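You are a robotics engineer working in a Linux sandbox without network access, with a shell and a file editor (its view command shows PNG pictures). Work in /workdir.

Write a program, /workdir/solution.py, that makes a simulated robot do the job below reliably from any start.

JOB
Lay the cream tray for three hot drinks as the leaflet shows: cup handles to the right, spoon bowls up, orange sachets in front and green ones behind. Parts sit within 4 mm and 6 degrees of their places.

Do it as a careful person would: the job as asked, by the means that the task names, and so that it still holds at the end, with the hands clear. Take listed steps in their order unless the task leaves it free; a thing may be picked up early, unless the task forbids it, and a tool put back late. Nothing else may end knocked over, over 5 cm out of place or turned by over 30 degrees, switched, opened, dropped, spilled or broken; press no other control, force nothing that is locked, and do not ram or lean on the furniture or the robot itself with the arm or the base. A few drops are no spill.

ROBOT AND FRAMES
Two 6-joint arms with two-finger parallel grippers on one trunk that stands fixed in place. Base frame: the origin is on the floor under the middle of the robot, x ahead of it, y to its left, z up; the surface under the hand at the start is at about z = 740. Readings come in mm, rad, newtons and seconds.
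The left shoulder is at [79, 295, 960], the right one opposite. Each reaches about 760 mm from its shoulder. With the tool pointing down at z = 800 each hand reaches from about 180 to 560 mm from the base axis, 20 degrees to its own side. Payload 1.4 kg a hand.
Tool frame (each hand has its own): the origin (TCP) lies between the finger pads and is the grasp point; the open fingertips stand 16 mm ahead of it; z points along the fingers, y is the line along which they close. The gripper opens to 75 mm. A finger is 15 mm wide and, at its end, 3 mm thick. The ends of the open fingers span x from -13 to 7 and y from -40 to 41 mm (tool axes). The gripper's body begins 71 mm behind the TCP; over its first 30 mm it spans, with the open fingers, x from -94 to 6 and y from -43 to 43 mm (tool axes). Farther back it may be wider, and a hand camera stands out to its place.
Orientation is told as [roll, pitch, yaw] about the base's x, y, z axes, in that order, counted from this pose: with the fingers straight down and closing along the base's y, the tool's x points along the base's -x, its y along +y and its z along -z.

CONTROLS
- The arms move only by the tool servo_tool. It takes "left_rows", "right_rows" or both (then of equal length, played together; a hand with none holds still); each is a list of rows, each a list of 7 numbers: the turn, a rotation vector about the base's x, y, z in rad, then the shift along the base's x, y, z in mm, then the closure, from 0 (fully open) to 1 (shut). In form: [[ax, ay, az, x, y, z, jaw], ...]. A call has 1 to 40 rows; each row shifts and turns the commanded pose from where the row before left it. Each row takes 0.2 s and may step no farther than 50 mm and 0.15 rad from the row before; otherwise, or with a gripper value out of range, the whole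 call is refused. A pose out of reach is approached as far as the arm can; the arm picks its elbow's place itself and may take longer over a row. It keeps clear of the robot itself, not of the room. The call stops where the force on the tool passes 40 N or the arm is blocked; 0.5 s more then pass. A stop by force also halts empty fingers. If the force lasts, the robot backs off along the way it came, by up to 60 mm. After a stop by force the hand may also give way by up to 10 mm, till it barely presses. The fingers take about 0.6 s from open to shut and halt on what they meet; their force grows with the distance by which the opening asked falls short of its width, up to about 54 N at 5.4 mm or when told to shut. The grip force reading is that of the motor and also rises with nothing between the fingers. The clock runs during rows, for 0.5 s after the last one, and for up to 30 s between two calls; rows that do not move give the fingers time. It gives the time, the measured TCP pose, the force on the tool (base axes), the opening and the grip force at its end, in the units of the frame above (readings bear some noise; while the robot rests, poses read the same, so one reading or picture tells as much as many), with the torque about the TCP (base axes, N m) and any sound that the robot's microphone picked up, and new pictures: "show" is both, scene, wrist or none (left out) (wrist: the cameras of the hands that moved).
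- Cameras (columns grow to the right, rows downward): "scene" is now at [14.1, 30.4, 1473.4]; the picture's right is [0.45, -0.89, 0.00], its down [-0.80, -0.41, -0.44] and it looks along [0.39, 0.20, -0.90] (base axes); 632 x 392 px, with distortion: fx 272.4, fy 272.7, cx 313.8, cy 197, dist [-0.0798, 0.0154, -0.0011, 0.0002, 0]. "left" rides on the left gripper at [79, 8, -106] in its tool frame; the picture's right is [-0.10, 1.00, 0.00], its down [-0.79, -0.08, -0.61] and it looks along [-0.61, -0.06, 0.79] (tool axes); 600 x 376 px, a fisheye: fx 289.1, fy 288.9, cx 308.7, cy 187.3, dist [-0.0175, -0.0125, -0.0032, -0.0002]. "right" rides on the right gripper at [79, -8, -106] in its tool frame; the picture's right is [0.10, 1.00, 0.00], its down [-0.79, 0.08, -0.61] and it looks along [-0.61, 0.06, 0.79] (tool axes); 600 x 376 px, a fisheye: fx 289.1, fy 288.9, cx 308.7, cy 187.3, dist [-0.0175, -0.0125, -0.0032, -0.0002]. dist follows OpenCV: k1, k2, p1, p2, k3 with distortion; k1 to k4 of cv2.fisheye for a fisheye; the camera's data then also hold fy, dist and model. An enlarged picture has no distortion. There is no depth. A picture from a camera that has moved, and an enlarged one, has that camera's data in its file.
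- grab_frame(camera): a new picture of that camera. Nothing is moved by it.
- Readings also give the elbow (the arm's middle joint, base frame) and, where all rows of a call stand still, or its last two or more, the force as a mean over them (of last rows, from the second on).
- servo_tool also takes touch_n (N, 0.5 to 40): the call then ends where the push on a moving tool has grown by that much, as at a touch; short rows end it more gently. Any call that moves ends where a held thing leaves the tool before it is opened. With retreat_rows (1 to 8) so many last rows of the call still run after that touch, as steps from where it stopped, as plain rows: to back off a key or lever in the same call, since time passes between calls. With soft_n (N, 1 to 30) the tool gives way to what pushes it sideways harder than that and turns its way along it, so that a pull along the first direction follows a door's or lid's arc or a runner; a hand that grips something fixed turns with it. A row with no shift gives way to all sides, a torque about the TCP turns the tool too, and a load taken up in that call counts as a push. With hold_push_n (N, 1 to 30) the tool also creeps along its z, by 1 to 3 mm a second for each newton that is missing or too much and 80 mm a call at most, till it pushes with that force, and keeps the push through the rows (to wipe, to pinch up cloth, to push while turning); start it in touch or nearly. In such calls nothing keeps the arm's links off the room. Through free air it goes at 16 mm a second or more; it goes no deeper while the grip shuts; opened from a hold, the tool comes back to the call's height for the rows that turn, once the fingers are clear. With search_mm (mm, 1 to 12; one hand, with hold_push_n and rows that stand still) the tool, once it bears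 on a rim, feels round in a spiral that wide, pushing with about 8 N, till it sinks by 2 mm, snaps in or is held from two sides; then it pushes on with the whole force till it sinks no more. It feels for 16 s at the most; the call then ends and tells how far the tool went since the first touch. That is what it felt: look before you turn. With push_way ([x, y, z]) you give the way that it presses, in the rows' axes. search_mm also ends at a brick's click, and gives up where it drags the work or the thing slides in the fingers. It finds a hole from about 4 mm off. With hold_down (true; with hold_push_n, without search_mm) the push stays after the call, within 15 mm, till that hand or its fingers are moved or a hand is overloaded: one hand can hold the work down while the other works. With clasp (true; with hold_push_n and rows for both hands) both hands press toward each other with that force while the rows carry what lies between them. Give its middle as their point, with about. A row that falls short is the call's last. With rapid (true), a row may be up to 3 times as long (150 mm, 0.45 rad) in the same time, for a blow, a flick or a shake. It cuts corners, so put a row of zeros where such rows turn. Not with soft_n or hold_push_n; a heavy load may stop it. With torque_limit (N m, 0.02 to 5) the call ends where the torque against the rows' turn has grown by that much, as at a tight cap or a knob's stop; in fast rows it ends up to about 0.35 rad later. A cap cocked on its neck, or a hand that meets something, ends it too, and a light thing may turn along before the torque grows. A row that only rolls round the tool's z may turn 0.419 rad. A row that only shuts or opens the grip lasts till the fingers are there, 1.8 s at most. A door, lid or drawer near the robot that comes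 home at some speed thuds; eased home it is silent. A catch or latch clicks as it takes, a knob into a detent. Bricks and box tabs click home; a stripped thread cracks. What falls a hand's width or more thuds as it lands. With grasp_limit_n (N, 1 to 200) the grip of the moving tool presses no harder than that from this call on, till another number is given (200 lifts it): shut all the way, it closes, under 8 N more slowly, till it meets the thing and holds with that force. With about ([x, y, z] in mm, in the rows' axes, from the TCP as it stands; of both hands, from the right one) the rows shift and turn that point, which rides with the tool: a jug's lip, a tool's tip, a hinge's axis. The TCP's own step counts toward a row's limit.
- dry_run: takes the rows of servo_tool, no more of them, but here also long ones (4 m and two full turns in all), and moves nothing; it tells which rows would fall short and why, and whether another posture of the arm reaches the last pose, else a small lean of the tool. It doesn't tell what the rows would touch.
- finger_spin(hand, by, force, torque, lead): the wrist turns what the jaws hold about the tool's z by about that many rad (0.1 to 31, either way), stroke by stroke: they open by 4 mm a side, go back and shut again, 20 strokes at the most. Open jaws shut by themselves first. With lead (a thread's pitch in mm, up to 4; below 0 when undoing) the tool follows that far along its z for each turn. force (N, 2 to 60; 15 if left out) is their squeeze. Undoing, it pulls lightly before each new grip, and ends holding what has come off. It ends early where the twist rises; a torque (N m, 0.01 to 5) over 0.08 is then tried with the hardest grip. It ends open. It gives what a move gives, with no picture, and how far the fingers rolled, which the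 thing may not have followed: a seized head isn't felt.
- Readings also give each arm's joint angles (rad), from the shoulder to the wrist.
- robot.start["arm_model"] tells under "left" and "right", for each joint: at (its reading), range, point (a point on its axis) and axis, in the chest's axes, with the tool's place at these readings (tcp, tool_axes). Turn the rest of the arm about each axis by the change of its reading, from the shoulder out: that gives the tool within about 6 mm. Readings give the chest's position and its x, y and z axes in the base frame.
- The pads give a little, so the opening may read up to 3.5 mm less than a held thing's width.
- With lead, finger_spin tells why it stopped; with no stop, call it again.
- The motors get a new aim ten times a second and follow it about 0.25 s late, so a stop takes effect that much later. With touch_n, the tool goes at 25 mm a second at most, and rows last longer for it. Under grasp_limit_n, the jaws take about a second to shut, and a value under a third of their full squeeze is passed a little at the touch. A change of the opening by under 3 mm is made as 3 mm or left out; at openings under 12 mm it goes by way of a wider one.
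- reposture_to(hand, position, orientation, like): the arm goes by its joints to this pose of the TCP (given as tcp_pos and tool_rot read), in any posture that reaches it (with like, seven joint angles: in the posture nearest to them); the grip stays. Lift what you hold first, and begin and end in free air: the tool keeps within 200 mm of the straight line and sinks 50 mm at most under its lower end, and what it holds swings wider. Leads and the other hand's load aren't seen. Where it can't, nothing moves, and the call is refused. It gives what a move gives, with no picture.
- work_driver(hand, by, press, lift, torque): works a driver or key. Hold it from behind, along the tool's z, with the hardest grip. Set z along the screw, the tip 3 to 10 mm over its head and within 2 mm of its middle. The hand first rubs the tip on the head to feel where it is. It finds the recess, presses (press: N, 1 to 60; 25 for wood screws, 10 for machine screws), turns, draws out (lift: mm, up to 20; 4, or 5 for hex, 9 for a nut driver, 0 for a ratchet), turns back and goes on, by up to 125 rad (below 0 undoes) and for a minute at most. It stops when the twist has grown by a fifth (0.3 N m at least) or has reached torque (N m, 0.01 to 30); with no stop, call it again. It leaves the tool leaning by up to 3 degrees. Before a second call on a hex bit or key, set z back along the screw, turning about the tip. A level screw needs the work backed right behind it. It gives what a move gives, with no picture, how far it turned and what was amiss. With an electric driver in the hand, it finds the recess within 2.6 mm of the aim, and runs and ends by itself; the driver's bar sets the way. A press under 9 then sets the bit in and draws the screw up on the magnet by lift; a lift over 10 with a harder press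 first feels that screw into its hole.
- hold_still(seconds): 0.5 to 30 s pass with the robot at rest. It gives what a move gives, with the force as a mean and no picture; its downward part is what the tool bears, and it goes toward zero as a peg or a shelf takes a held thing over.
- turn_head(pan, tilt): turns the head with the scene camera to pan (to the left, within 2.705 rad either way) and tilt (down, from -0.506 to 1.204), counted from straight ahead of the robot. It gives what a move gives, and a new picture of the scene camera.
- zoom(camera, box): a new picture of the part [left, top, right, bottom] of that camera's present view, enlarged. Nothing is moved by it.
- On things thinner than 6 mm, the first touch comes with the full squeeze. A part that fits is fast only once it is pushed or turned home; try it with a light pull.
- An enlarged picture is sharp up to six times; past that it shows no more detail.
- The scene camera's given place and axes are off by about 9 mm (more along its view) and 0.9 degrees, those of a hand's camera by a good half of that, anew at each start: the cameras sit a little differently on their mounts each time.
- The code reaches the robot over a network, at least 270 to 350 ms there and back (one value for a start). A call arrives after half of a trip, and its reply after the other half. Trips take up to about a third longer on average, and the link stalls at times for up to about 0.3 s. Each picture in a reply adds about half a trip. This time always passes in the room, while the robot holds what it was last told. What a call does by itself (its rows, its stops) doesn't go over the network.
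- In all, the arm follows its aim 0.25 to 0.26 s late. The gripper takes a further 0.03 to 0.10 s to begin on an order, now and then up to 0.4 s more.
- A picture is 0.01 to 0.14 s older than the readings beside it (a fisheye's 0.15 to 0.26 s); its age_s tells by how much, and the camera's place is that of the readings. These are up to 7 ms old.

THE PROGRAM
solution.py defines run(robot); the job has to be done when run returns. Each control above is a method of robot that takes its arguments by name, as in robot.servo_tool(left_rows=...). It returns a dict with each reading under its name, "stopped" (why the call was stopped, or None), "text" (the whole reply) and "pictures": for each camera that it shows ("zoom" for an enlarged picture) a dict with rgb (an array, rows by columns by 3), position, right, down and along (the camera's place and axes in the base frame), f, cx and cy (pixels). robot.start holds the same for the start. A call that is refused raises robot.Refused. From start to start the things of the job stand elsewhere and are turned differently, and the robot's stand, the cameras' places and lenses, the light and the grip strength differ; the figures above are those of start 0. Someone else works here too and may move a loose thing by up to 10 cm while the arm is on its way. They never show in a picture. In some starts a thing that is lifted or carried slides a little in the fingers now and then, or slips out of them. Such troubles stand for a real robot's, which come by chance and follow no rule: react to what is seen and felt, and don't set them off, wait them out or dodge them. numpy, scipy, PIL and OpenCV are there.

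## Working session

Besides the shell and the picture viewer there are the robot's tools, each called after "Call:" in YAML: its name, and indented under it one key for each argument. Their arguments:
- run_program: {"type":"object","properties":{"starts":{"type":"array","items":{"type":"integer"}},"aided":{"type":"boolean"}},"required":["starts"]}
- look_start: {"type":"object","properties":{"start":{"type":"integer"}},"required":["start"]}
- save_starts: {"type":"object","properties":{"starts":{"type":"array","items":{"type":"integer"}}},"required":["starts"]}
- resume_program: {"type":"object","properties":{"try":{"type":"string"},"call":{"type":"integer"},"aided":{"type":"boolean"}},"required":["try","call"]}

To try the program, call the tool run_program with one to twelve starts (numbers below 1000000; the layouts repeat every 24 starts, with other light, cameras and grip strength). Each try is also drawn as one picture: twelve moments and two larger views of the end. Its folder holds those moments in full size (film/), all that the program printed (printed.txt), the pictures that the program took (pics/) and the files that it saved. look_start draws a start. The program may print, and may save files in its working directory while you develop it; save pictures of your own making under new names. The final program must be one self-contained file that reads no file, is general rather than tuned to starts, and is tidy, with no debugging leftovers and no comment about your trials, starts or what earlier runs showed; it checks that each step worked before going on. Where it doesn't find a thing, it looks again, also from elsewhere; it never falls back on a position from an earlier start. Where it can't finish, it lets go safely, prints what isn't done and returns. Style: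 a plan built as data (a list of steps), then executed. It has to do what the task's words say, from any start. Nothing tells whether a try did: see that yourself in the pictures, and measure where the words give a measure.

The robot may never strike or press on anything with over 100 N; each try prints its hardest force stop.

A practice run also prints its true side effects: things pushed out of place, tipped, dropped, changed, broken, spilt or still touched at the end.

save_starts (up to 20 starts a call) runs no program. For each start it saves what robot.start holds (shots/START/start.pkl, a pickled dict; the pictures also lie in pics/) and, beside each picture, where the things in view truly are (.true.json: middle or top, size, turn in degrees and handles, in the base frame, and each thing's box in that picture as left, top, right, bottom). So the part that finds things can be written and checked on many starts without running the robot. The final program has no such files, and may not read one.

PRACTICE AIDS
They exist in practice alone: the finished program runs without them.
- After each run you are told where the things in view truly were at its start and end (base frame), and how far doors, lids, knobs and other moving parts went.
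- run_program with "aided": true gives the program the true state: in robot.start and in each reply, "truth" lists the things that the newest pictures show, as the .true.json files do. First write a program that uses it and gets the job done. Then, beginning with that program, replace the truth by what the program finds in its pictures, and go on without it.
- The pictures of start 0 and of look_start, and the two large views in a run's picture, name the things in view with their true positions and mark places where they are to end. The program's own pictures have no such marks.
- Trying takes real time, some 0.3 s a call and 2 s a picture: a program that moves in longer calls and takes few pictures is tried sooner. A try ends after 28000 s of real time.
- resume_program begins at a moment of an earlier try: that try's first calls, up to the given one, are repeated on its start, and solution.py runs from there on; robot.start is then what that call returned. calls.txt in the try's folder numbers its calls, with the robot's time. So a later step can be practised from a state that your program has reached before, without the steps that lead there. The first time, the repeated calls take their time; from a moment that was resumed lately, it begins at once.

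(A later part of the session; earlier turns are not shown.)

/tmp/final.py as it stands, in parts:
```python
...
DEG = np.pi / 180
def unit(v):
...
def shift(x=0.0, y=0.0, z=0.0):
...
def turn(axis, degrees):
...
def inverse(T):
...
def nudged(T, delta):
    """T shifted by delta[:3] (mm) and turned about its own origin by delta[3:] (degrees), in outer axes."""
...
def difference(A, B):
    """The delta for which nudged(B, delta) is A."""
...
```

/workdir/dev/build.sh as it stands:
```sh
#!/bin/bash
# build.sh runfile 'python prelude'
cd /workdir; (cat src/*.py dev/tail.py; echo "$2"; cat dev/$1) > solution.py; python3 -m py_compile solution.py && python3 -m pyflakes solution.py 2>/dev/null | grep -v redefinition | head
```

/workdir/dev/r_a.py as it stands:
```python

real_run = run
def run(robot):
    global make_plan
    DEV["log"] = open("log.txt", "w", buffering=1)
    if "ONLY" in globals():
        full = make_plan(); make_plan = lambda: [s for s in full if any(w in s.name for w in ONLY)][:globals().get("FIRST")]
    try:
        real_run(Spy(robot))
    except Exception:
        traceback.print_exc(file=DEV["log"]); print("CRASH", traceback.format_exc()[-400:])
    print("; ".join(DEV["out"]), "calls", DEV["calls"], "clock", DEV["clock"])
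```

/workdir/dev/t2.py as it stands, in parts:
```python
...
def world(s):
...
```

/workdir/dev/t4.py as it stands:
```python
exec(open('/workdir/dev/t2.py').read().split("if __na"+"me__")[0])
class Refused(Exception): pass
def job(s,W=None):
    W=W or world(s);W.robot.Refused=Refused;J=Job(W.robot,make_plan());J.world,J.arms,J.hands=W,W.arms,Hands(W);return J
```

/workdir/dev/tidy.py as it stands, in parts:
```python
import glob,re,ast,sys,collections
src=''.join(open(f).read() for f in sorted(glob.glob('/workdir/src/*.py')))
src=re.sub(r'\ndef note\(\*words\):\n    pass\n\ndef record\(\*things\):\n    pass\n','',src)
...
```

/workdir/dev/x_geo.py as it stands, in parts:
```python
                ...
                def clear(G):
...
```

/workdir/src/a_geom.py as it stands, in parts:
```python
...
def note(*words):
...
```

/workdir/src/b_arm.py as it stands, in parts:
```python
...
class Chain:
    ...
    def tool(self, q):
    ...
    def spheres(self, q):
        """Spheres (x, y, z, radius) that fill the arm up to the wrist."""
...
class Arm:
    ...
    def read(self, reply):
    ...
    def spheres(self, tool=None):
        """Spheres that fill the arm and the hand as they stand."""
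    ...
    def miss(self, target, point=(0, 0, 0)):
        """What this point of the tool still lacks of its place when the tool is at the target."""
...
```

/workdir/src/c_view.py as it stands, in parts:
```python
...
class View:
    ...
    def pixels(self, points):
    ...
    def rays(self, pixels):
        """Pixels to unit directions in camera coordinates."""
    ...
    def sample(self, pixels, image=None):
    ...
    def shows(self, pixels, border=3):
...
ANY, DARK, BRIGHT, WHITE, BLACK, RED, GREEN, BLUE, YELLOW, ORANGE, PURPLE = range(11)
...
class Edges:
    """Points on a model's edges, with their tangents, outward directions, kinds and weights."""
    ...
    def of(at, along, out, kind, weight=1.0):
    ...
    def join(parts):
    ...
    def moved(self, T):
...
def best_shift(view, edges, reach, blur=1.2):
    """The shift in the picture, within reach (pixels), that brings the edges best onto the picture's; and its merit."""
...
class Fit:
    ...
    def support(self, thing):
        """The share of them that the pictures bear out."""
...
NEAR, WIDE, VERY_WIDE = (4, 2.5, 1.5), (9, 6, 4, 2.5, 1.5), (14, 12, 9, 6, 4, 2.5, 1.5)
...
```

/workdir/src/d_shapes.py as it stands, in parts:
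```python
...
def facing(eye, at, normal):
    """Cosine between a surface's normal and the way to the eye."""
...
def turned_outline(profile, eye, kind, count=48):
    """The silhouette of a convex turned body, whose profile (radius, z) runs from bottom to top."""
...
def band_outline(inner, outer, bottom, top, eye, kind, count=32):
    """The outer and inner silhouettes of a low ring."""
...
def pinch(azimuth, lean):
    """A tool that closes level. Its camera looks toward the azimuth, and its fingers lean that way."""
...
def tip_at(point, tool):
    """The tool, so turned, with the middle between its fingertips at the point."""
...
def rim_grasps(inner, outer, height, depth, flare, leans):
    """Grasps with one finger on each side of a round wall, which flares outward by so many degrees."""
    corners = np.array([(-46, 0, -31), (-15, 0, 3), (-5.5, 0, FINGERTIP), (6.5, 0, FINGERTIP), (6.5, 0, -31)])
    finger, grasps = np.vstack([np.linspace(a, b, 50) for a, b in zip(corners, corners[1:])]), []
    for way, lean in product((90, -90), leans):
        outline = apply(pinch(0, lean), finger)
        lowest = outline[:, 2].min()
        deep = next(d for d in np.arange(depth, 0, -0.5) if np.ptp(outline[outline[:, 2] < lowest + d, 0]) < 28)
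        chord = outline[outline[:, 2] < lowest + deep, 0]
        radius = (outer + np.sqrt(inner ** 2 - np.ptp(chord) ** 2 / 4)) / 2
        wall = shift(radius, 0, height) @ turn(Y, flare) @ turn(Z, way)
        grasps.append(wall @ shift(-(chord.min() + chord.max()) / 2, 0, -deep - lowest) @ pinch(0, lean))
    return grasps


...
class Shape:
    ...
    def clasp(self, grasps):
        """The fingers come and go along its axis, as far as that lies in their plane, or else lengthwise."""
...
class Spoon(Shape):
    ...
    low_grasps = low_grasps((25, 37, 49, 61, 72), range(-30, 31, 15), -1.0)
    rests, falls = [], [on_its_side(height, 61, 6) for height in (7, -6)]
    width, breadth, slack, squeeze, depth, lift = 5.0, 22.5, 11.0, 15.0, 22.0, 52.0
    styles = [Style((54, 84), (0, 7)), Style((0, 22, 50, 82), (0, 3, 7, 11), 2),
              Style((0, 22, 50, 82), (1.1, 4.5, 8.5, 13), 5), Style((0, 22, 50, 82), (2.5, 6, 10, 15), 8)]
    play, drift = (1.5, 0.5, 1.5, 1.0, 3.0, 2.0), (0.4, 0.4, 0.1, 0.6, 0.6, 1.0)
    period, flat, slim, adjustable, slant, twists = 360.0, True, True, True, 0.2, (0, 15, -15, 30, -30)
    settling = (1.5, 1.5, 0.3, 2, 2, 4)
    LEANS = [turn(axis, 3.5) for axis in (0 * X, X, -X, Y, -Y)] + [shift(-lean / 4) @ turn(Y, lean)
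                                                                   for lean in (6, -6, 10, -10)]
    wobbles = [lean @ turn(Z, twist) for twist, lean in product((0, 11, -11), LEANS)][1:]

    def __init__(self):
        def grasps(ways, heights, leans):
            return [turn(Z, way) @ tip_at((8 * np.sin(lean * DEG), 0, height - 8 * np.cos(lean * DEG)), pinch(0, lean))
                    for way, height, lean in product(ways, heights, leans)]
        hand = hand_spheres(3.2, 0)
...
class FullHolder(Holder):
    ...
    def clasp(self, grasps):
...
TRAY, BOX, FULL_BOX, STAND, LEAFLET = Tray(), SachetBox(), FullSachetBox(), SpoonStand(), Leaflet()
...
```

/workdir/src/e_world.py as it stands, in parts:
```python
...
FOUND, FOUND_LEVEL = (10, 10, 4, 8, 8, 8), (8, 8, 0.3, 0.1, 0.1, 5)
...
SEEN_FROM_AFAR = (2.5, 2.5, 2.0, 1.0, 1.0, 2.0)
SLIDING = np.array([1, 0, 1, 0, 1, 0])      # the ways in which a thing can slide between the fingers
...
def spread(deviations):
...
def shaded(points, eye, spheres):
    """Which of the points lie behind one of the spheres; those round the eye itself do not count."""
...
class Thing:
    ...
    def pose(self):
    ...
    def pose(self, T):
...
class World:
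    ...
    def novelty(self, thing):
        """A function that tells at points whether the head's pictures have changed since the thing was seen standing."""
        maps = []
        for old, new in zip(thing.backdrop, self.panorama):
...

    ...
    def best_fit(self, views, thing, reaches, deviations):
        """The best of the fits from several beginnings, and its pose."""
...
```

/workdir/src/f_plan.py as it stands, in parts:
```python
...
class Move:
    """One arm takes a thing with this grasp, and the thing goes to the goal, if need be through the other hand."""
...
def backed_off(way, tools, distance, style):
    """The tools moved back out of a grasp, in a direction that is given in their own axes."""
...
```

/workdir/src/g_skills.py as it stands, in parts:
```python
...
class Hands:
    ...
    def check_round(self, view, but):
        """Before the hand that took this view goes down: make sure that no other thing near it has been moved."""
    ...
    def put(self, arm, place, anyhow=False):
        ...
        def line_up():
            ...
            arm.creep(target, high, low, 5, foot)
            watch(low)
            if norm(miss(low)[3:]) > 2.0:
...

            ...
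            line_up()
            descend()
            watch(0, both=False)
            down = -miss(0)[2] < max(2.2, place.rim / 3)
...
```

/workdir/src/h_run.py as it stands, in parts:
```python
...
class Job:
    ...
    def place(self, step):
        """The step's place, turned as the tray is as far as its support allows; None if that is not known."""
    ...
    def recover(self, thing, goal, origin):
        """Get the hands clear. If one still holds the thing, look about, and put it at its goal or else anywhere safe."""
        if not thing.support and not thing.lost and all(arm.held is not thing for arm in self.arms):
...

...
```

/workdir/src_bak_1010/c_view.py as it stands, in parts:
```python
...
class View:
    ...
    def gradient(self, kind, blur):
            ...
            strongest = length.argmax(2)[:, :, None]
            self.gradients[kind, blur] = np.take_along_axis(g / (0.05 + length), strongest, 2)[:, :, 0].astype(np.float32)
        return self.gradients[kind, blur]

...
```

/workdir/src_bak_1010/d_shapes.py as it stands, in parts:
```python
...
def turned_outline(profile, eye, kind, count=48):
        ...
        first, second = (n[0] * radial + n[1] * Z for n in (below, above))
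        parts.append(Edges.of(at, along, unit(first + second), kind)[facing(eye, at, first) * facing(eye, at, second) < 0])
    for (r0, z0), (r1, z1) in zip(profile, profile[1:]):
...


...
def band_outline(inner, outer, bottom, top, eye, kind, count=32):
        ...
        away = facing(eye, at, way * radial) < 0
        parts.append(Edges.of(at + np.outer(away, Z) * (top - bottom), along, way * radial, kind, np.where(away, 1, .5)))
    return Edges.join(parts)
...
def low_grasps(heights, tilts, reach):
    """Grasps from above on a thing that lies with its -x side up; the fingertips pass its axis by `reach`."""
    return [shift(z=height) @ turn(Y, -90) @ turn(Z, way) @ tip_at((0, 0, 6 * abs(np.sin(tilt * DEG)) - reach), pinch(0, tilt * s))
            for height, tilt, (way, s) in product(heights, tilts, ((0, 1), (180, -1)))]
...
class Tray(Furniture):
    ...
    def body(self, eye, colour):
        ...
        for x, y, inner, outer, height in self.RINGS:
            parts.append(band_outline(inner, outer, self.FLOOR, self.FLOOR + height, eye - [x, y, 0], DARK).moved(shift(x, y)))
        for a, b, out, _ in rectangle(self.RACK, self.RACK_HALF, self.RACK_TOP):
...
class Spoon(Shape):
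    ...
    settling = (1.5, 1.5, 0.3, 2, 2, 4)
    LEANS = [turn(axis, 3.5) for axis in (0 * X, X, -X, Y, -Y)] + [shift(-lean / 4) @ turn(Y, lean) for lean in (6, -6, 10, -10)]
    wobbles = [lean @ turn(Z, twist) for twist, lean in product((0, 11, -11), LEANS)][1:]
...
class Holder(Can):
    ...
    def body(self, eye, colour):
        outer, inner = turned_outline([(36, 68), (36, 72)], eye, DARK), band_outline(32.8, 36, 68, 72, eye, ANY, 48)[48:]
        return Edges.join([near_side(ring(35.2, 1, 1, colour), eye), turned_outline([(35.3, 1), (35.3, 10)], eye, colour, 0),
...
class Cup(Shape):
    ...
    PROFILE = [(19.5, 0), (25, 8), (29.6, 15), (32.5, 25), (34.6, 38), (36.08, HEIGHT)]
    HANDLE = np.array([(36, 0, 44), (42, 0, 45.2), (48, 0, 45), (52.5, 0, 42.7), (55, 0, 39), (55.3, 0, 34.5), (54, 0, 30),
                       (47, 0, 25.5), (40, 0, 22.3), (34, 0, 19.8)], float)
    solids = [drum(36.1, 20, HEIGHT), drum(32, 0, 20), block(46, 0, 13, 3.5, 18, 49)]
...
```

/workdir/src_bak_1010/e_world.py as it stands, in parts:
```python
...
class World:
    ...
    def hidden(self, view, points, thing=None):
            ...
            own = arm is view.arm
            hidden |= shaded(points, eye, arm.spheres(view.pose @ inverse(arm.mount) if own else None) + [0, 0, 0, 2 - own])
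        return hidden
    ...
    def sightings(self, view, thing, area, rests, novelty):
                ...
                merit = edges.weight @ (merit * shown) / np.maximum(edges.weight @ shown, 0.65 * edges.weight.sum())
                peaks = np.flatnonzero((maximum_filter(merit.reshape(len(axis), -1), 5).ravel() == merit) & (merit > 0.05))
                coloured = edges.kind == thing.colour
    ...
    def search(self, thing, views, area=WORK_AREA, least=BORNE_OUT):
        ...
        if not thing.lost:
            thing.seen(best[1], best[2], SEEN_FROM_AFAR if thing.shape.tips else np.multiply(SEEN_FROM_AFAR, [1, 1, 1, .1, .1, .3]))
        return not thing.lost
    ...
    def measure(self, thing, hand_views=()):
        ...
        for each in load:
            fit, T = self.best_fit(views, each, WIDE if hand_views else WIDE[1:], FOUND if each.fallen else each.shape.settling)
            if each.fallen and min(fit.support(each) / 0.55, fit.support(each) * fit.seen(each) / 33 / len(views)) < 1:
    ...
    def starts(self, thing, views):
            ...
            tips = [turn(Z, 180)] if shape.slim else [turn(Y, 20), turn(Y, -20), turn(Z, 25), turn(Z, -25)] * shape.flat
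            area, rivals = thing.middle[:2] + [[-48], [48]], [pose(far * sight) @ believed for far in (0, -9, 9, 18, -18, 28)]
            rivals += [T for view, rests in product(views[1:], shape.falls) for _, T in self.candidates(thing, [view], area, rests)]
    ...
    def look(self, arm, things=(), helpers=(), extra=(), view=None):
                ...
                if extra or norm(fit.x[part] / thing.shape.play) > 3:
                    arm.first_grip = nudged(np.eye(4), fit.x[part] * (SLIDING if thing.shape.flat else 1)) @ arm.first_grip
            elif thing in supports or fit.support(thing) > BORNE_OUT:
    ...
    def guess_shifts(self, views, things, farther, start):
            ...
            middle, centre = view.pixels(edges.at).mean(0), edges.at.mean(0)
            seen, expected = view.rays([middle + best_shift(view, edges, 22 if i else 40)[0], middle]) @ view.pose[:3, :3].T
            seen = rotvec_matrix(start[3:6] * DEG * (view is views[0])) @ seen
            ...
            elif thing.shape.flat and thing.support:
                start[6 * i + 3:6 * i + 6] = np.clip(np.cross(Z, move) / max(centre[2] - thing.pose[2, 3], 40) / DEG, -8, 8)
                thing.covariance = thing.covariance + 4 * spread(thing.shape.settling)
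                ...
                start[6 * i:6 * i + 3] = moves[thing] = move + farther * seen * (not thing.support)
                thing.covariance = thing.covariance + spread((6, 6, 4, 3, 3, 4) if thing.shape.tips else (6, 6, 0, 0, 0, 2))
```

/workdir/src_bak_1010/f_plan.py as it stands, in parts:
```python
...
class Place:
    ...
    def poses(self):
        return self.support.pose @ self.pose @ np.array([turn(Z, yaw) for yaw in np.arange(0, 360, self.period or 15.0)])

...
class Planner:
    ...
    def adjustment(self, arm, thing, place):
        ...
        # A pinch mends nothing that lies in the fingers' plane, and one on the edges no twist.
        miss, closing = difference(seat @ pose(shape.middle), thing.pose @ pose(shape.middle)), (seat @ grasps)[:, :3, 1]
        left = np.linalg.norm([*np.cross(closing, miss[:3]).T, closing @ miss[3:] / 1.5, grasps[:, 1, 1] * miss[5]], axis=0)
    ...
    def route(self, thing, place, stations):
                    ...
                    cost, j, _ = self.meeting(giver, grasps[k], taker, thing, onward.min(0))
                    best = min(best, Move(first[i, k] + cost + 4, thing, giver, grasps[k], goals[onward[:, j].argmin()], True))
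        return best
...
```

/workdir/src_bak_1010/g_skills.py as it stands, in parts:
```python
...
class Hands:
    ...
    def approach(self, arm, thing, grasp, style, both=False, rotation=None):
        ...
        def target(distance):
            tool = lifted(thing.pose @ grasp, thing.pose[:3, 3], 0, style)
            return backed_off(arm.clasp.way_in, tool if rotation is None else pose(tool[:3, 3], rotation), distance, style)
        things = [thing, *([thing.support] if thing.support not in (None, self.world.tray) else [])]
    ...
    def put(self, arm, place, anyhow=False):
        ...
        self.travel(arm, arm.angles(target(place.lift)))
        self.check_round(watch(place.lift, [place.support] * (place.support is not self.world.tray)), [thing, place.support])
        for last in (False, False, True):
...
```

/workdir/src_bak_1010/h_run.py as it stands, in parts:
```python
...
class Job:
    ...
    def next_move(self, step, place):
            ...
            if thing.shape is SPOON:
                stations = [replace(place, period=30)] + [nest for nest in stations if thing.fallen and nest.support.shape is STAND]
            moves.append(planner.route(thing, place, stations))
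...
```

```bash
cd /workdir; cat > dev/e.py <<'E'
exec(open('ed.py').read())
import re
def fix(path,*pairs):
    """old is matched with any white space"""
    s=open('/workdir/'+path).read()
    for old,new in pairs:
        pat=r'\s+'.join(map(re.escape,old.split()));m=list(re.finditer(pat,s));assert len(m)==1,(old,len(m))
        s=s[:m[0].start()]+new+s[m[0].end():]
    open('/workdir/'+path,'w').write(s)
fix('src/b_arm.py',('''FINGER_PROFILE = ((14, -6, 3), (9, -10, 4), (3, -15, 5.2), (-4, -21, 6.2), (-12, -29, 7.6), (-21, -37, 11), (-31, -46, 15), (-42, -62, 20), (-56, -92, 23.5)) # at each z: the x of its back, and its thickness''',
'''# At each z of a finger: the x of its back, and its thickness.
FINGER_PROFILE = ((14, -6, 3), (9, -10, 4), (3, -15, 5.2), (-4, -21, 6.2), (-12, -29, 7.6),
                  (-21, -37, 11), (-31, -46, 15), (-42, -62, 20), (-56, -92, 23.5))'''))
fix('src/c_view.py',('''self.gradients[kind, blur] = np.take_along_axis(g / (0.05 + length), strongest, 2)[:, :, 0].astype(np.float32)''',
'''directions = np.take_along_axis(g / (0.05 + length), strongest, 2)
            self.gradients[kind, blur] = directions[:, :, 0].astype(np.float32)'''))
fix('src/d_shapes.py',('''parts.append(Edges.of(at, along, unit(first + second), kind)[facing(eye, at, first) * facing(eye, at, second) < 0])''',
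'''on_silhouette = facing(eye, at, first) * facing(eye, at, second) < 0
        parts.append(Edges.of(at, along, unit(first + second), kind)[on_silhouette])'''),
('''parts.append(Edges.of(at + np.outer(away, Z) * (top - bottom), along, way * radial, kind, np.where(away, 1, .5)))''',
'''at = at + np.outer(away, Z) * (top - bottom)
        parts.append(Edges.of(at, along, way * radial, kind, np.where(away, 1, .5)))'''),
('''@ turn(Z, way) @ tip_at((0, 0, 6 * abs(np.sin(tilt * DEG)) - reach), pinch(0, tilt * s))''',
'''@ turn(Z, way)
            @ tip_at((0, 0, 6 * abs(np.sin(tilt * DEG)) - reach), pinch(0, tilt * s))'''),
('''parts.append(band_outline(inner, outer, self.FLOOR, self.FLOOR + height, eye - [x, y, 0], DARK).moved(shift(x, y)))''',
'''band = band_outline(inner, outer, self.FLOOR, self.FLOOR + height, eye - [x, y, 0], DARK)
            parts.append(band.moved(shift(x, y)))'''),
('''(0 * X, X, -X, Y, -Y)] + [shift(-lean / 4) @ turn(Y, lean) for lean in (6, -6, 10, -10)]''',
'''(0 * X, X, -X, Y, -Y)]
    LEANS += [shift(-lean / 4) @ turn(Y, lean) for lean in (6, -6, 10, -10)]'''),
('''outer, inner = turned_outline([(36, 68), (36, 72)], eye, DARK), band_outline(32.8, 36, 68, 72, eye, ANY, 48)[48:]''',
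'''outer = turned_outline([(36, 68), (36, 72)], eye, DARK)
        inner = band_outline(32.8, 36, 68, 72, eye, ANY, 48)[48:]'''),
('''(52.5, 0, 42.7), (55, 0, 39), (55.3, 0, 34.5), (54, 0, 30), (47, 0, 25.5)''','''(52.5, 0, 42.7), (55, 0, 39),
                       (55.3, 0, 34.5), (54, 0, 30), (47, 0, 25.5)'''))
fix('src/e_world.py',('''hidden |= shaded(points, eye, arm.spheres(view.pose @ inverse(arm.mount) if own else None) + [0, 0, 0, 2 - own])''',
'''spheres = arm.spheres(view.pose @ inverse(arm.mount) if own else None)
            hidden |= shaded(points, eye, spheres + [0, 0, 0, 2 - own])'''),
('''A function that tells at points whether the head's pictures have changed since the thing was seen standing.''','''A function that tells at points whether the head's pictures have changed since the thing last stood.'''),
('''return lambda points: np.min([np.where(view.shows(view.pixels(points)), view.sample(view.pixels(points), image), 1) for view, image in maps], axis=0)''',
'''
        def look_up(view, image, points):
            uv = view.pixels(points)
            return np.where(view.shows(uv), view.sample(uv, image), 1)
        return lambda points: np.min([look_up(view, image, points) for view, image in maps], axis=0)'''),
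('''peaks = np.flatnonzero((maximum_filter(merit.reshape(len(axis), -1), 5).ravel() == merit) & (merit > 0.05))''',
'''highest = maximum_filter(merit.reshape(len(axis), -1), 5).ravel()
                peaks = np.flatnonzero((merit == highest) & (merit > 0.05))'''),
('''thing.seen(best[1], best[2], SEEN_FROM_AFAR if thing.shape.tips else np.multiply(SEEN_FROM_AFAR, [1, 1, 1, .1, .1, .3]))''',
'''thing.seen(*best[1:], np.multiply(SEEN_FROM_AFAR, 1 if thing.shape.tips else [1, 1, 1, .1, .1, .3]))'''),
('''fit, T = self.best_fit(views, each, WIDE if hand_views else WIDE[1:], FOUND if each.fallen else each.shape.settling)''',
'''doubt = FOUND if each.fallen else each.shape.settling
            fit, T = self.best_fit(views, each, WIDE if hand_views else WIDE[1:], doubt)'''),
('''area, rivals = thing.middle[:2] + [[-48], [48]], [pose(far * sight) @ believed for far in (0, -9, 9, 18, -18, 28)]''',
'''area = thing.middle[:2] + [[-48], [48]]
            rivals = [pose(far * sight) @ believed for far in (0, -9, 9, 18, -18, 28)]'''),
('''arm.first_grip = nudged(np.eye(4), fit.x[part] * (SLIDING if thing.shape.flat else 1)) @ arm.first_grip''',
'''slide = fit.x[part] * (SLIDING if thing.shape.flat else 1)
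                    arm.first_grip = nudged(np.eye(4), slide) @ arm.first_grip'''),
('''seen, expected = view.rays([middle + best_shift(view, edges, 22 if i else 40)[0], middle]) @ view.pose[:3, :3].T''',
'''offset = best_shift(view, edges, 22 if i else 40)[0]
            seen, expected = view.rays([middle + offset, middle]) @ view.pose[:3, :3].T'''),
('''start[6 * i + 3:6 * i + 6] = np.clip(np.cross(Z, move) / max(centre[2] - thing.pose[2, 3], 40) / DEG, -8, 8)''',
'''lever = max(centre[2] - thing.pose[2, 3], 40)
                start[6 * i + 3:6 * i + 6] = np.clip(np.cross(Z, move) / lever / DEG, -8, 8)'''),
('''thing.covariance = thing.covariance + spread((6, 6, 4, 3, 3, 4) if thing.shape.tips else (6, 6, 0, 0, 0, 2))''',
'''doubt = (6, 6, 4, 3, 3, 4) if thing.shape.tips else (6, 6, 0, 0, 0, 2)
                thing.covariance = thing.covariance + spread(doubt)'''))
fix('src/f_plan.py',('''return self.support.pose @ self.pose @ np.array([turn(Z, yaw) for yaw in np.arange(0, 360, self.period or 15.0)])''',
'''turns = np.array([turn(Z, yaw) for yaw in np.arange(0, 360, self.period or 15.0)])
        return self.support.pose @ self.pose @ turns'''),
('''miss, closing = difference(seat @ pose(shape.middle), thing.pose @ pose(shape.middle)), (seat @ grasps)[:, :3, 1]''',
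'''miss = difference(seat @ pose(shape.middle), thing.pose @ pose(shape.middle))
        closing = (seat @ grasps)[:, :3, 1]'''),
('''best = min(best, Move(first[i, k] + cost + 4, thing, giver, grasps[k], goals[onward[:, j].argmin()], True))''',
'''goal = goals[onward[:, j].argmin()]
                    best = min(best, Move(first[i, k] + cost + 4, thing, giver, grasps[k], goal, passed=True))'''),
('''high = [np.r_[q[0] + swerve, shoulder, elbow, wrist, yaw, q[5]] for swerve in (-0.4, 0, 0.4) for shoulder, elbow, wrist, yaw in ((.25,''',
'''high = [np.r_[q[0] + swerve, middle, q[5]] for swerve in (-0.4, 0, 0.4)
                for middle in ((.25,'''))
fix('src/g_skills.py',('''return backed_off(arm.clasp.way_in, tool if rotation is None else pose(tool[:3, 3], rotation), distance, style)''',
'''tool = tool if rotation is None else pose(tool[:3, 3], rotation)
            return backed_off(arm.clasp.way_in, tool, distance, style)'''),
('''def watch(height, things=(), both=True): view = self.watch(arm, things, thing.middle, both, not anyhow) note("  lower", height, miss(height), arm.force, place) return view''',
'''def watch(things=(), both=True):
            return self.watch(arm, things, thing.middle, both, not anyhow)'''),
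('''watch(low)''','''watch()
            note("  lower", low, miss(low), arm.force, place)'''),
('''self.check_round(watch(place.lift, [place.support] * (place.support is not self.world.tray)), [thing, place.support])''',
'''self.check_round(watch([] if place.support is self.world.tray else [place.support]), [thing, place.support])'''),
('''watch(0, both=False)''','''watch(both=False)
            note("  lower", 0, miss(0), arm.force, place)'''))
fix('src/h_run.py',('''Get the hands clear. If one still holds the thing, look about, and put it at its goal or else anywhere safe.''','''Get the hands clear. If one still holds the thing, look about, and put it at its goal or anywhere safe.'''),
('''stations = [replace(place, period=30)] + [nest for nest in stations if thing.fallen and nest.support.shape is STAND]''',
'''holes = [nest for nest in stations if thing.fallen and nest.support.shape is STAND]
                stations = [replace(place, period=30), *holes]'''))
E
cd dev; python3 e.py; cd ..; sed -i 's/[ ]*$//' src/*.py; python3 dev/tidy.py /tmp/final.py; sed -n 1,125p /tmp/final.py | head -130; sed -n '/images and fits\|^class View/,/^# ---.* shapes/p' /tmp/final.py
```

```text
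unused ['run', '__len__', '__getitem__', '__lt__', '_']
2765 lines; long: 0
"""Lay the cream tray for three hot drinks as the leaflet shows.

make_plan() lists the steps in the leaflet's order: sachets, holder, spoons, jars, lids, saucers and cups. Job works
through them, always at the first one that the pictures do not show to be done. Every thing has a model of its outline,
which is fitted to the edges in the pictures of the head and of the hands; the same fits tell where the soft arms truly
are. After each move the thing is measured where it stands, and one that has been moved or has slipped is sought anew.
"""
from collections import Counter
from contextlib import suppress
from dataclasses import dataclass, replace
from functools import cache
from heapq import heappop, heappush
from itertools import product

import cv2
import numpy as np
from scipy.linalg import block_diag
from scipy.ndimage import gaussian_filter1d, maximum_filter
from scipy.spatial.distance import cdist
from scipy.spatial.transform import Rotation
from scipy.stats import siegelslopes


# ------------------------------------------------------------------ geometry
# Poses are 4 x 4 matrices, lengths are in mm.

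X, Y, Z = np.eye(3)
DEG = np.pi / 180


def unit(v):
    v = np.asarray(v, float)
    return v / np.maximum(np.linalg.norm(v, axis=-1, keepdims=True), 1e-9)


def pose(position=(0, 0, 0), rotation=None):
    T = np.zeros(np.shape(position)[:-1] + (4, 4)) + np.eye(4)
    T[..., :3, 3] = position
    if rotation is not None:
        T[..., :3, :3] = rotation
    return T


def rotvec_matrix(v):
    return cv2.Rodrigues(np.asarray(v, float))[0]


def rotvec(R):
    return Rotation.from_matrix(R[:3, :3]).as_rotvec()


def shift(x=0.0, y=0.0, z=0.0):
    return pose((x, y, z))


def turn(axis, degrees):
    return pose(rotation=rotvec_matrix(axis * degrees * DEG))


def inverse(T):
    return pose(-T[:3, :3].T @ T[:3, 3], T[:3, :3].T)


def apply(T, points):
    points = np.asarray(points, float)
    return points @ np.swapaxes(T[..., :3, :3], -1, -2) + (T[..., None, :3, 3] if points.ndim > 1 else T[..., :3, 3])


def nudged(T, delta):
    """T shifted by delta[:3] (mm) and turned about its own origin by delta[3:] (degrees), in outer axes."""
    return pose(T[:3, 3] + delta[:3], rotvec_matrix(np.asarray(delta[3:]) * DEG) @ T[:3, :3])


def difference(A, B):
    """The delta for which nudged(B, delta) is A."""
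    return np.r_[A[:3, 3] - B[:3, 3], rotvec(A[:3, :3] @ B[:3, :3].T) / DEG]


def yaw_of(T):
    return np.arctan2(T[1, 0] - T[0, 1], T[0, 0] + T[1, 1]) / DEG


def tilt_of(T):
    return np.arccos(np.clip(T[2, 2], -1, 1)) / DEG


def wrap(degrees, period=360.0):
    return (degrees + period / 2) % period - period / 2


def upright(x, y, z, yaw=0.0):
    return shift(x, y, z) @ turn(Z, yaw)


def norm(v):
    return float(np.linalg.norm(v))


# ------------------------------------------------------------------ arm kinematics

DOWN = pose(rotation=np.diag([-1.0, 1.0, -1.0]))
# The joints' ranges for commands, and the narrower ones for plans.
# The elbow is kept bent: near its straight pose, friction reads as a large force.
RANGES = np.array([[-2.5, 2.5], [-1.5, 2.04], [0.48, 3.03], [-1.525, 1.525], [0.2, 2.94], [-2.045, 2.045]])
LIMITS = RANGES + np.outer([0.1, 0.05, 0.08, 0.025, 0.1, 0.035], [1, -1])
UPPER_ARM, FOREARM, FOREARM_BEND, WRIST_LINK = 264.0, np.hypot(60, 245), np.arctan2(60, 245), 74.0
WRIST_IN_TOOL = np.array([-44.0, 0.0, -166.3])

LINK_MASSES = ((1, (80, 0, 1090), 1.2), (2, (50, 0, 1350), 1.0), (3, (0, 0, 1520), 0.45), (4, (20, -10, 1543), 0.4),
               (5, (25, -80, 1543), 0.7))
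ARM_SPHERES = {0: [(70, 0, 930, 55)],
               1: [(80, 0, z, 48) for z in range(970, 1230, 42)],
               2: [(x, y, z, 36) for x, z in ((80, 1224), (45, 1228), (12, 1240), (20, 1278)) for y in (-26, 26)]
               + [(20, 0, z, 40) for z in range(1315, 1480, 38)],
               3: [(-5, 0, 1505, 38), (-42, 0, 1543, 42)],
               4: [(20, 0, 1543, 38)]}
# At each z of a finger: the x of its back, and its thickness.
FINGER_PROFILE = ((14, -6, 3), (9, -10, 4), (3, -15, 5.2), (-4, -21, 6.2), (-12, -29, 7.6),
                  (-21, -37, 11), (-31, -46, 15), (-42, -62, 20), (-56, -92, 23.5))


def hand_spheres(width, side):
    """Spheres (x, y, z, radius) that fill the gripper and its camera, in the tool frame, for one opening or many."""
    fingers = [(x, s * thickness / 2, z, thickness / 2) for z, back, thickness in FINGER_PROFILE for s in (1, -1)
               for x in np.linspace(back + thickness / 2, 6.3 - thickness / 2,
class View:
    """One picture with its lens, the pose of its camera, and the arm that carries the camera, if one does."""

    def __init__(self, picture, camera=None, arm=None):
        self.rgb = np.asarray(picture["rgb"], np.float32)
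        self.height, self.width = self.rgb.shape[:2]
        axes = np.array([picture["right"], picture["down"], picture["along"]], float).T
        self.pose = pose(picture["position"], Rotation.from_matrix(axes).as_matrix()) if camera is None else camera
        self.arm, self.gradients = arm, {}
        self.focal = np.array([picture["f"], picture.get("fy", picture["f"])], float)
        self.centre = np.array([picture["cx"], picture["cy"]], float) - 0.5
        self.fisheye = picture.get("model") == "fisheye"
        self.dist = np.asarray(picture.get("dist", np.zeros(5)), float)

    def project(self, P):
        """Camera coordinates to pixels; what lies out of the lens's field gets far-off pixels."""
        k, xy, z = self.dist, P[..., :2], P[..., 2:]
        if self.fisheye:
            r = np.maximum(np.hypot(xy[..., :1], xy[..., 1:]), 1e-9)
            t = np.minimum(np.arctan2(r, z), 1.5)
            t2 = t * t
            xy = xy / r * t * (1 + t2 * (k[0] + t2 * (k[1] + t2 * (k[2] + t2 * k[3]))))
        else:
            xy = xy / np.maximum(z, 1.0)
        if k.any() and not self.fisheye:
            r2 = np.minimum((xy * xy).sum(-1, keepdims=True), 3.0)
            x, y = xy[..., :1], xy[..., 1:]
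            skew = np.concatenate([2 * k[2] * x * y + k[3] * (r2 + 2 * x * x),
                                   k[2] * (r2 + 2 * y * y) + 2 * k[3] * x * y], -1)
            xy = xy * (1 + r2 * (k[0] + r2 * k[1])) + skew
        return xy * self.focal + self.centre

    def pixels(self, points):
        return self.project(apply(inverse(self.pose), points))

    def rays(self, pixels):
        """Pixels to unit directions in camera coordinates."""
        pixels = np.asarray(pixels, float)
        guess = (pixels - self.centre) / self.focal
        for _ in range(12):
            r = np.maximum(np.linalg.norm(guess, axis=-1, keepdims=True), 1e-9)
            d = (np.concatenate([guess / r * np.sin(r), np.cos(r)], -1) if self.fisheye
                 else np.concatenate([guess, np.ones_like(r)], -1))
            guess = guess + (pixels - self.project(100 * d)) / self.focal
        return unit(d)

    def sample(self, pixels, image=None):
        uv = np.asarray(pixels, np.float32)
        flat = uv.reshape(-1, 2)
        padded = np.pad(flat, ((0, -len(flat) % 256), (0, 0))).reshape(-1, 256, 2)
        out = cv2.remap(self.rgb if image is None else image, padded, None, cv2.INTER_LINEAR,
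                        borderMode=cv2.BORDER_REPLICATE)
        return out.reshape(-1, *out.shape[2:])[:len(flat)].reshape(*uv.shape[:-1], *out.shape[2:])

    def gradient(self, kind, blur):
        """For each pixel the way in which an edge of this kind would face outward; its length tends to 1."""
        if (kind, blur) not in self.gradients:
            image = cv2.GaussianBlur(self.rgb, (0, 0), blur) + 10
            light = image.sum(-1, keepdims=True)
            if kind in (ANY, WHITE):
                planes = np.log(image) / 2
            elif kind in (DARK, BLACK, BRIGHT):
                planes = np.log(light) / (-2 if kind == BRIGHT else 2)
            else:
                planes = -(image @ HUES[kind])[..., None] / light
            g = np.stack(np.gradient(planes, axis=(1, 0)), -1) * 3 * blur
            length = np.linalg.norm(g, axis=-1, keepdims=True)
            strongest = length.argmax(2)[:, :, None]
            directions = np.take_along_axis(g / (0.05 + length), strongest, 2)
            self.gradients[kind, blur] = directions[:, :, 0].astype(np.float32)
        return self.gradients[kind, blur]

    def shows(self, pixels, border=3):
        u, v = pixels[..., 0], pixels[..., 1]
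        inside = (u >= border) & (u < self.width - border) & (v >= border) & (v < self.height - border)
        return inside & (np.hypot(u - self.centre[0], v - self.centre[1]) < self.focal[0]) if self.fisheye else inside


# What changes across an edge, from its inner to its outer side: anything, the brightness, or the thing's colour.
ANY, DARK, BRIGHT, WHITE, BLACK, RED, GREEN, BLUE, YELLOW, ORANGE, PURPLE = range(11)
COLOURS = {"white": WHITE, "black": BLACK, "red": RED, "green": GREEN, "blue": BLUE, "yellow": YELLOW,
           "orange": ORANGE, "purple": PURPLE}
HUES = np.array([[0, 0, 0]] * 5 + [[1, -.5, -.5], [-.35, 1, -.65], [-.9, -.1, 1], [.75, .25, -1], [1, -.15, -.85],
                                   [.15, -1, .85]], np.float32)


def colour_share(rgb, kind):
    """The share of these samples, which are scaled so that white is about 1, that show the colour."""
    light = rgb.mean(-1)
    chroma = (rgb - light[..., None]) / (3 * light[..., None] + 0.15)
    strength = np.linalg.norm(chroma, axis=-1)
    if kind == WHITE:
        return np.mean((strength < 0.06) & (light > 0.2), -1)
    if kind == BLACK:
        return np.mean((strength < 0.06) & (light < 0.33), -1)
    return np.mean((strength > 0.05) & (chroma @ unit(HUES[kind]) > 0.85 * strength), -1)


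@dataclass
class Edges:
    """Points on a model's edges, with their tangents, outward directions, kinds and weights."""
    at: np.ndarray
    along: np.ndarray
    out: np.ndarray
    kind: np.ndarray
    weight: np.ndarray

    @staticmethod
    def of(at, along, out, kind, weight=1.0):
        n = len(at)
        return Edges(at, np.broadcast_to(along, (n, 3)), np.broadcast_to(out, (n, 3)),
                     np.broadcast_to(kind, n), np.broadcast_to(weight, n).astype(float))

    @staticmethod
    def join(parts):
        return Edges(*(np.concatenate([getattr(p, name) for p in parts]) for name in Edges.__annotations__))

    def __len__(self):
        return len(self.at)

    def __getitem__(self, chosen):
        return Edges(*(getattr(self, name)[chosen] for name in Edges.__annotations__))

    def thinned(self, count):
        return self[np.linspace(0, len(self) - 1, min(count, len(self))).astype(int)]

    def moved(self, T):
        R = T[:3, :3].T
        return Edges(apply(T, self.at), self.along @ R, self.out @ R, self.kind, self.weight)


def edge_pixels(view, edges):
    """Pixels and outward unit normals of edges given in the base frame."""
    uv = view.pixels(edges.at)
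    tangent = unit(view.pixels(edges.at + 0.3 * edges.along) - uv)
    normal = tangent[:, ::-1] * [1, -1]
    side = ((view.pixels(edges.at + 0.3 * edges.out) - uv) * normal).sum(1)
    return uv, normal * np.where(side < 0, -1, 1)[:, None]


def edge_strength(inner, outer, kind):
    """How well the colours (edges, samples, 3) on the two sides suit each kind of edge; 0.1 is a plain one."""
    light_in, light_out = inner.sum(-1) + 30, outer.sum(-1) + 30
    hue, kind = HUES[kind][:, None], kind[:, None]
    tint = (inner * hue).sum(-1) / light_in - (outer * hue).sum(-1) / light_out
    rise = (light_out - light_in) / (light_in + light_out)
    change = np.abs(outer - inner).sum(-1) / (light_in + light_out)
    return np.select([(kind == ANY) | (kind == WHITE), (kind == DARK) | (kind == BLACK), kind == BRIGHT],
                     [change, rise, -rise], tint + 0.2 * change)


def find_edges(view, uv, normal, kind, reach):
    """Offset along each normal of the likeliest edge within reach (pixels), and its strength."""
    step = 0.5
    count = int(np.ceil(reach / step)) + 3
    offsets = np.arange(-count, count + 1) * step
    line = uv[:, None] + offsets[:, None] * normal[:, None]
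    across = normal[:, None, ::-1] * [1, -1]
    profile = sum(view.sample(line + s * across) for s in (-1.5, -.5, .5, 1.5)) / 4
    strength = edge_strength(profile[:, :-4], profile[:, 4:], kind)
    slope = np.linalg.norm(profile[:, 4:] - profile[:, :-4], axis=-1)
    offsets = offsets[2:-2]
    peak = (slope[:, 1:-1] >= slope[:, :-2]) & (slope[:, 1:-1] > slope[:, 2:])
    merit = np.sqrt(np.maximum(strength[:, 1:-1], 0)) * peak * np.exp(-0.5 * (offsets[1:-1] / reach) ** 2)
    best = merit.argmax(1) + 1
    rows = np.arange(len(uv))
    a, b, c = slope[rows, best - 1], slope[rows, best], slope[rows, best + 1]
    fine = np.clip(0.5 * (a - c) / np.minimum(a - 2 * b + c, -1e-6), -.5, .5)
    return offsets[best] + fine * step, np.where(merit.max(1) > 0, strength[rows, best], 0)


def edge_merit(view, uv, normal, kind, blur):
    """How well edges would suit the picture at the pixels (edges, trials, 2): a change across and none along."""
    merit = np.zeros(uv.shape[:2])
    for k in np.unique(kind):
        g, n = view.sample(uv[kind == k], view.gradient(k, blur)), normal[kind == k, None]
        across = g[..., 0] * n[..., 0] + g[..., 1] * n[..., 1]
        along = g[..., 0] * n[..., 1] - g[..., 1] * n[..., 0]
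        merit[kind == k] = (np.abs(across) if k in (ANY, WHITE) else across) - 0.8 * np.abs(along)
    return merit


def best_shift(view, edges, reach, blur=1.2):
    """The shift in the picture, within reach (pixels), that brings the edges best onto the picture's; and its merit."""
    edges = edges.thinned(200)
    uv, normal = edge_pixels(view, edges)
    axis = np.arange(-reach, reach + 0.1, 1.25 * blur)
    shifts = np.stack(np.meshgrid(axis, axis), -1).reshape(-1, 2)
    at = uv[:, None] + shifts
    merit = edges.weight @ (edge_merit(view, at, normal, edges.kind, blur) * view.shows(at, 0)) / edges.weight.sum()
    best = (merit * (1 - 0.15 * (shifts ** 2).sum(1) / reach ** 2)).argmax()
    return shifts[best], merit[best]


@dataclass(eq=False)
class Fit:
    x: np.ndarray
    covariance: np.ndarray
    tally: dict

    def seen(self, thing):
        """How many edge points of the thing should be in view."""
        return self.tally[thing][1]

    def support(self, thing):
        """The share of them that the pictures bear out."""
        return self.tally[thing][0] / max(self.seen(thing), 10)


NEAR, WIDE, VERY_WIDE = (4, 2.5, 1.5), (9, 6, 4, 2.5, 1.5), (14, 12, 9, 6, 4, 2.5, 1.5)


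def fit_edges(pairs, outline, assume, prior, reaches, start=None):
    """Find the parameters for which the things' outlines lie on the edges in the views.

    `pairs` are (view, thing); `outline(view, thing)` gives the visible edges in the thing's frame; `assume(x)` sets
    the poses of views and things for parameters x, whose prior has zero mean and this covariance.
    """
    stiffness = np.linalg.inv(prior)
    x = np.zeros(len(prior)) if start is None else np.array(start, float)
    for reach in reaches:
        probes = []
        for step in 0.01 * np.eye(len(x)):
            assume(x + step)
            probes.append([inverse(view.pose) @ thing.pose for view, thing in pairs])
        assume(x)
        rows, gaps, weights, owners = [np.zeros((0, len(x)))], [[]], [[]], [[]]
        for i, (view, thing) in enumerate(pairs):
            edges = outline(view, thing)
            if len(edges):
                uv, normal = edge_pixels(view, edges.moved(thing.pose))
                gap, strength = find_edges(view, uv, normal, edges.kind, reach)
                moved = view.project(apply(np.array([probe[i] for probe in probes]), edges.at))
                rows.append(((moved - uv) * normal).sum(-1).T / 0.01)
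                gaps.append(gap)
                weights.append(edges.weight * np.clip((strength - 0.012) / 0.05, 0, 1))
                owners.append(np.full(len(edges), i))
        J, gap, weight, owner = np.vstack(rows), *map(np.concatenate, (gaps, weights, owners))
        dx = np.zeros(len(x))
        for scale in reach * np.array([1, .7, .5, .35, .35]):
            w = weight / (1 + ((gap - J @ dx) / scale) ** 2) ** 2 / (1.0 + 0.25 * reach) ** 2
            information = J.T @ (J * w[:, None]) + stiffness
            dx = np.linalg.solve(information, J.T @ (w * gap) - stiffness @ x)
        x = x + dx
    assume(x)
    good = (np.abs(gap - J @ dx) < 1.2) & (weight > 0.12)
    tally = {thing: np.zeros(2) for _, thing in pairs}
    for i, (_, thing) in enumerate(pairs):
        tally[thing] += good[owner == i].sum(), (owner == i).sum()
    return Fit(x, np.linalg.inv(information), tally)


# ------------------------------------------------------------------ shapes
```

```bash
cd /workdir; cp -r src src_bak_1015; dev/build.sh r_a.py ''; timeout 500 python3 dev/smoke.py 2 2>&1 | tail -5
```

```text
2 2 [407 215] 781 [0.71 1.44] rsau11l
```

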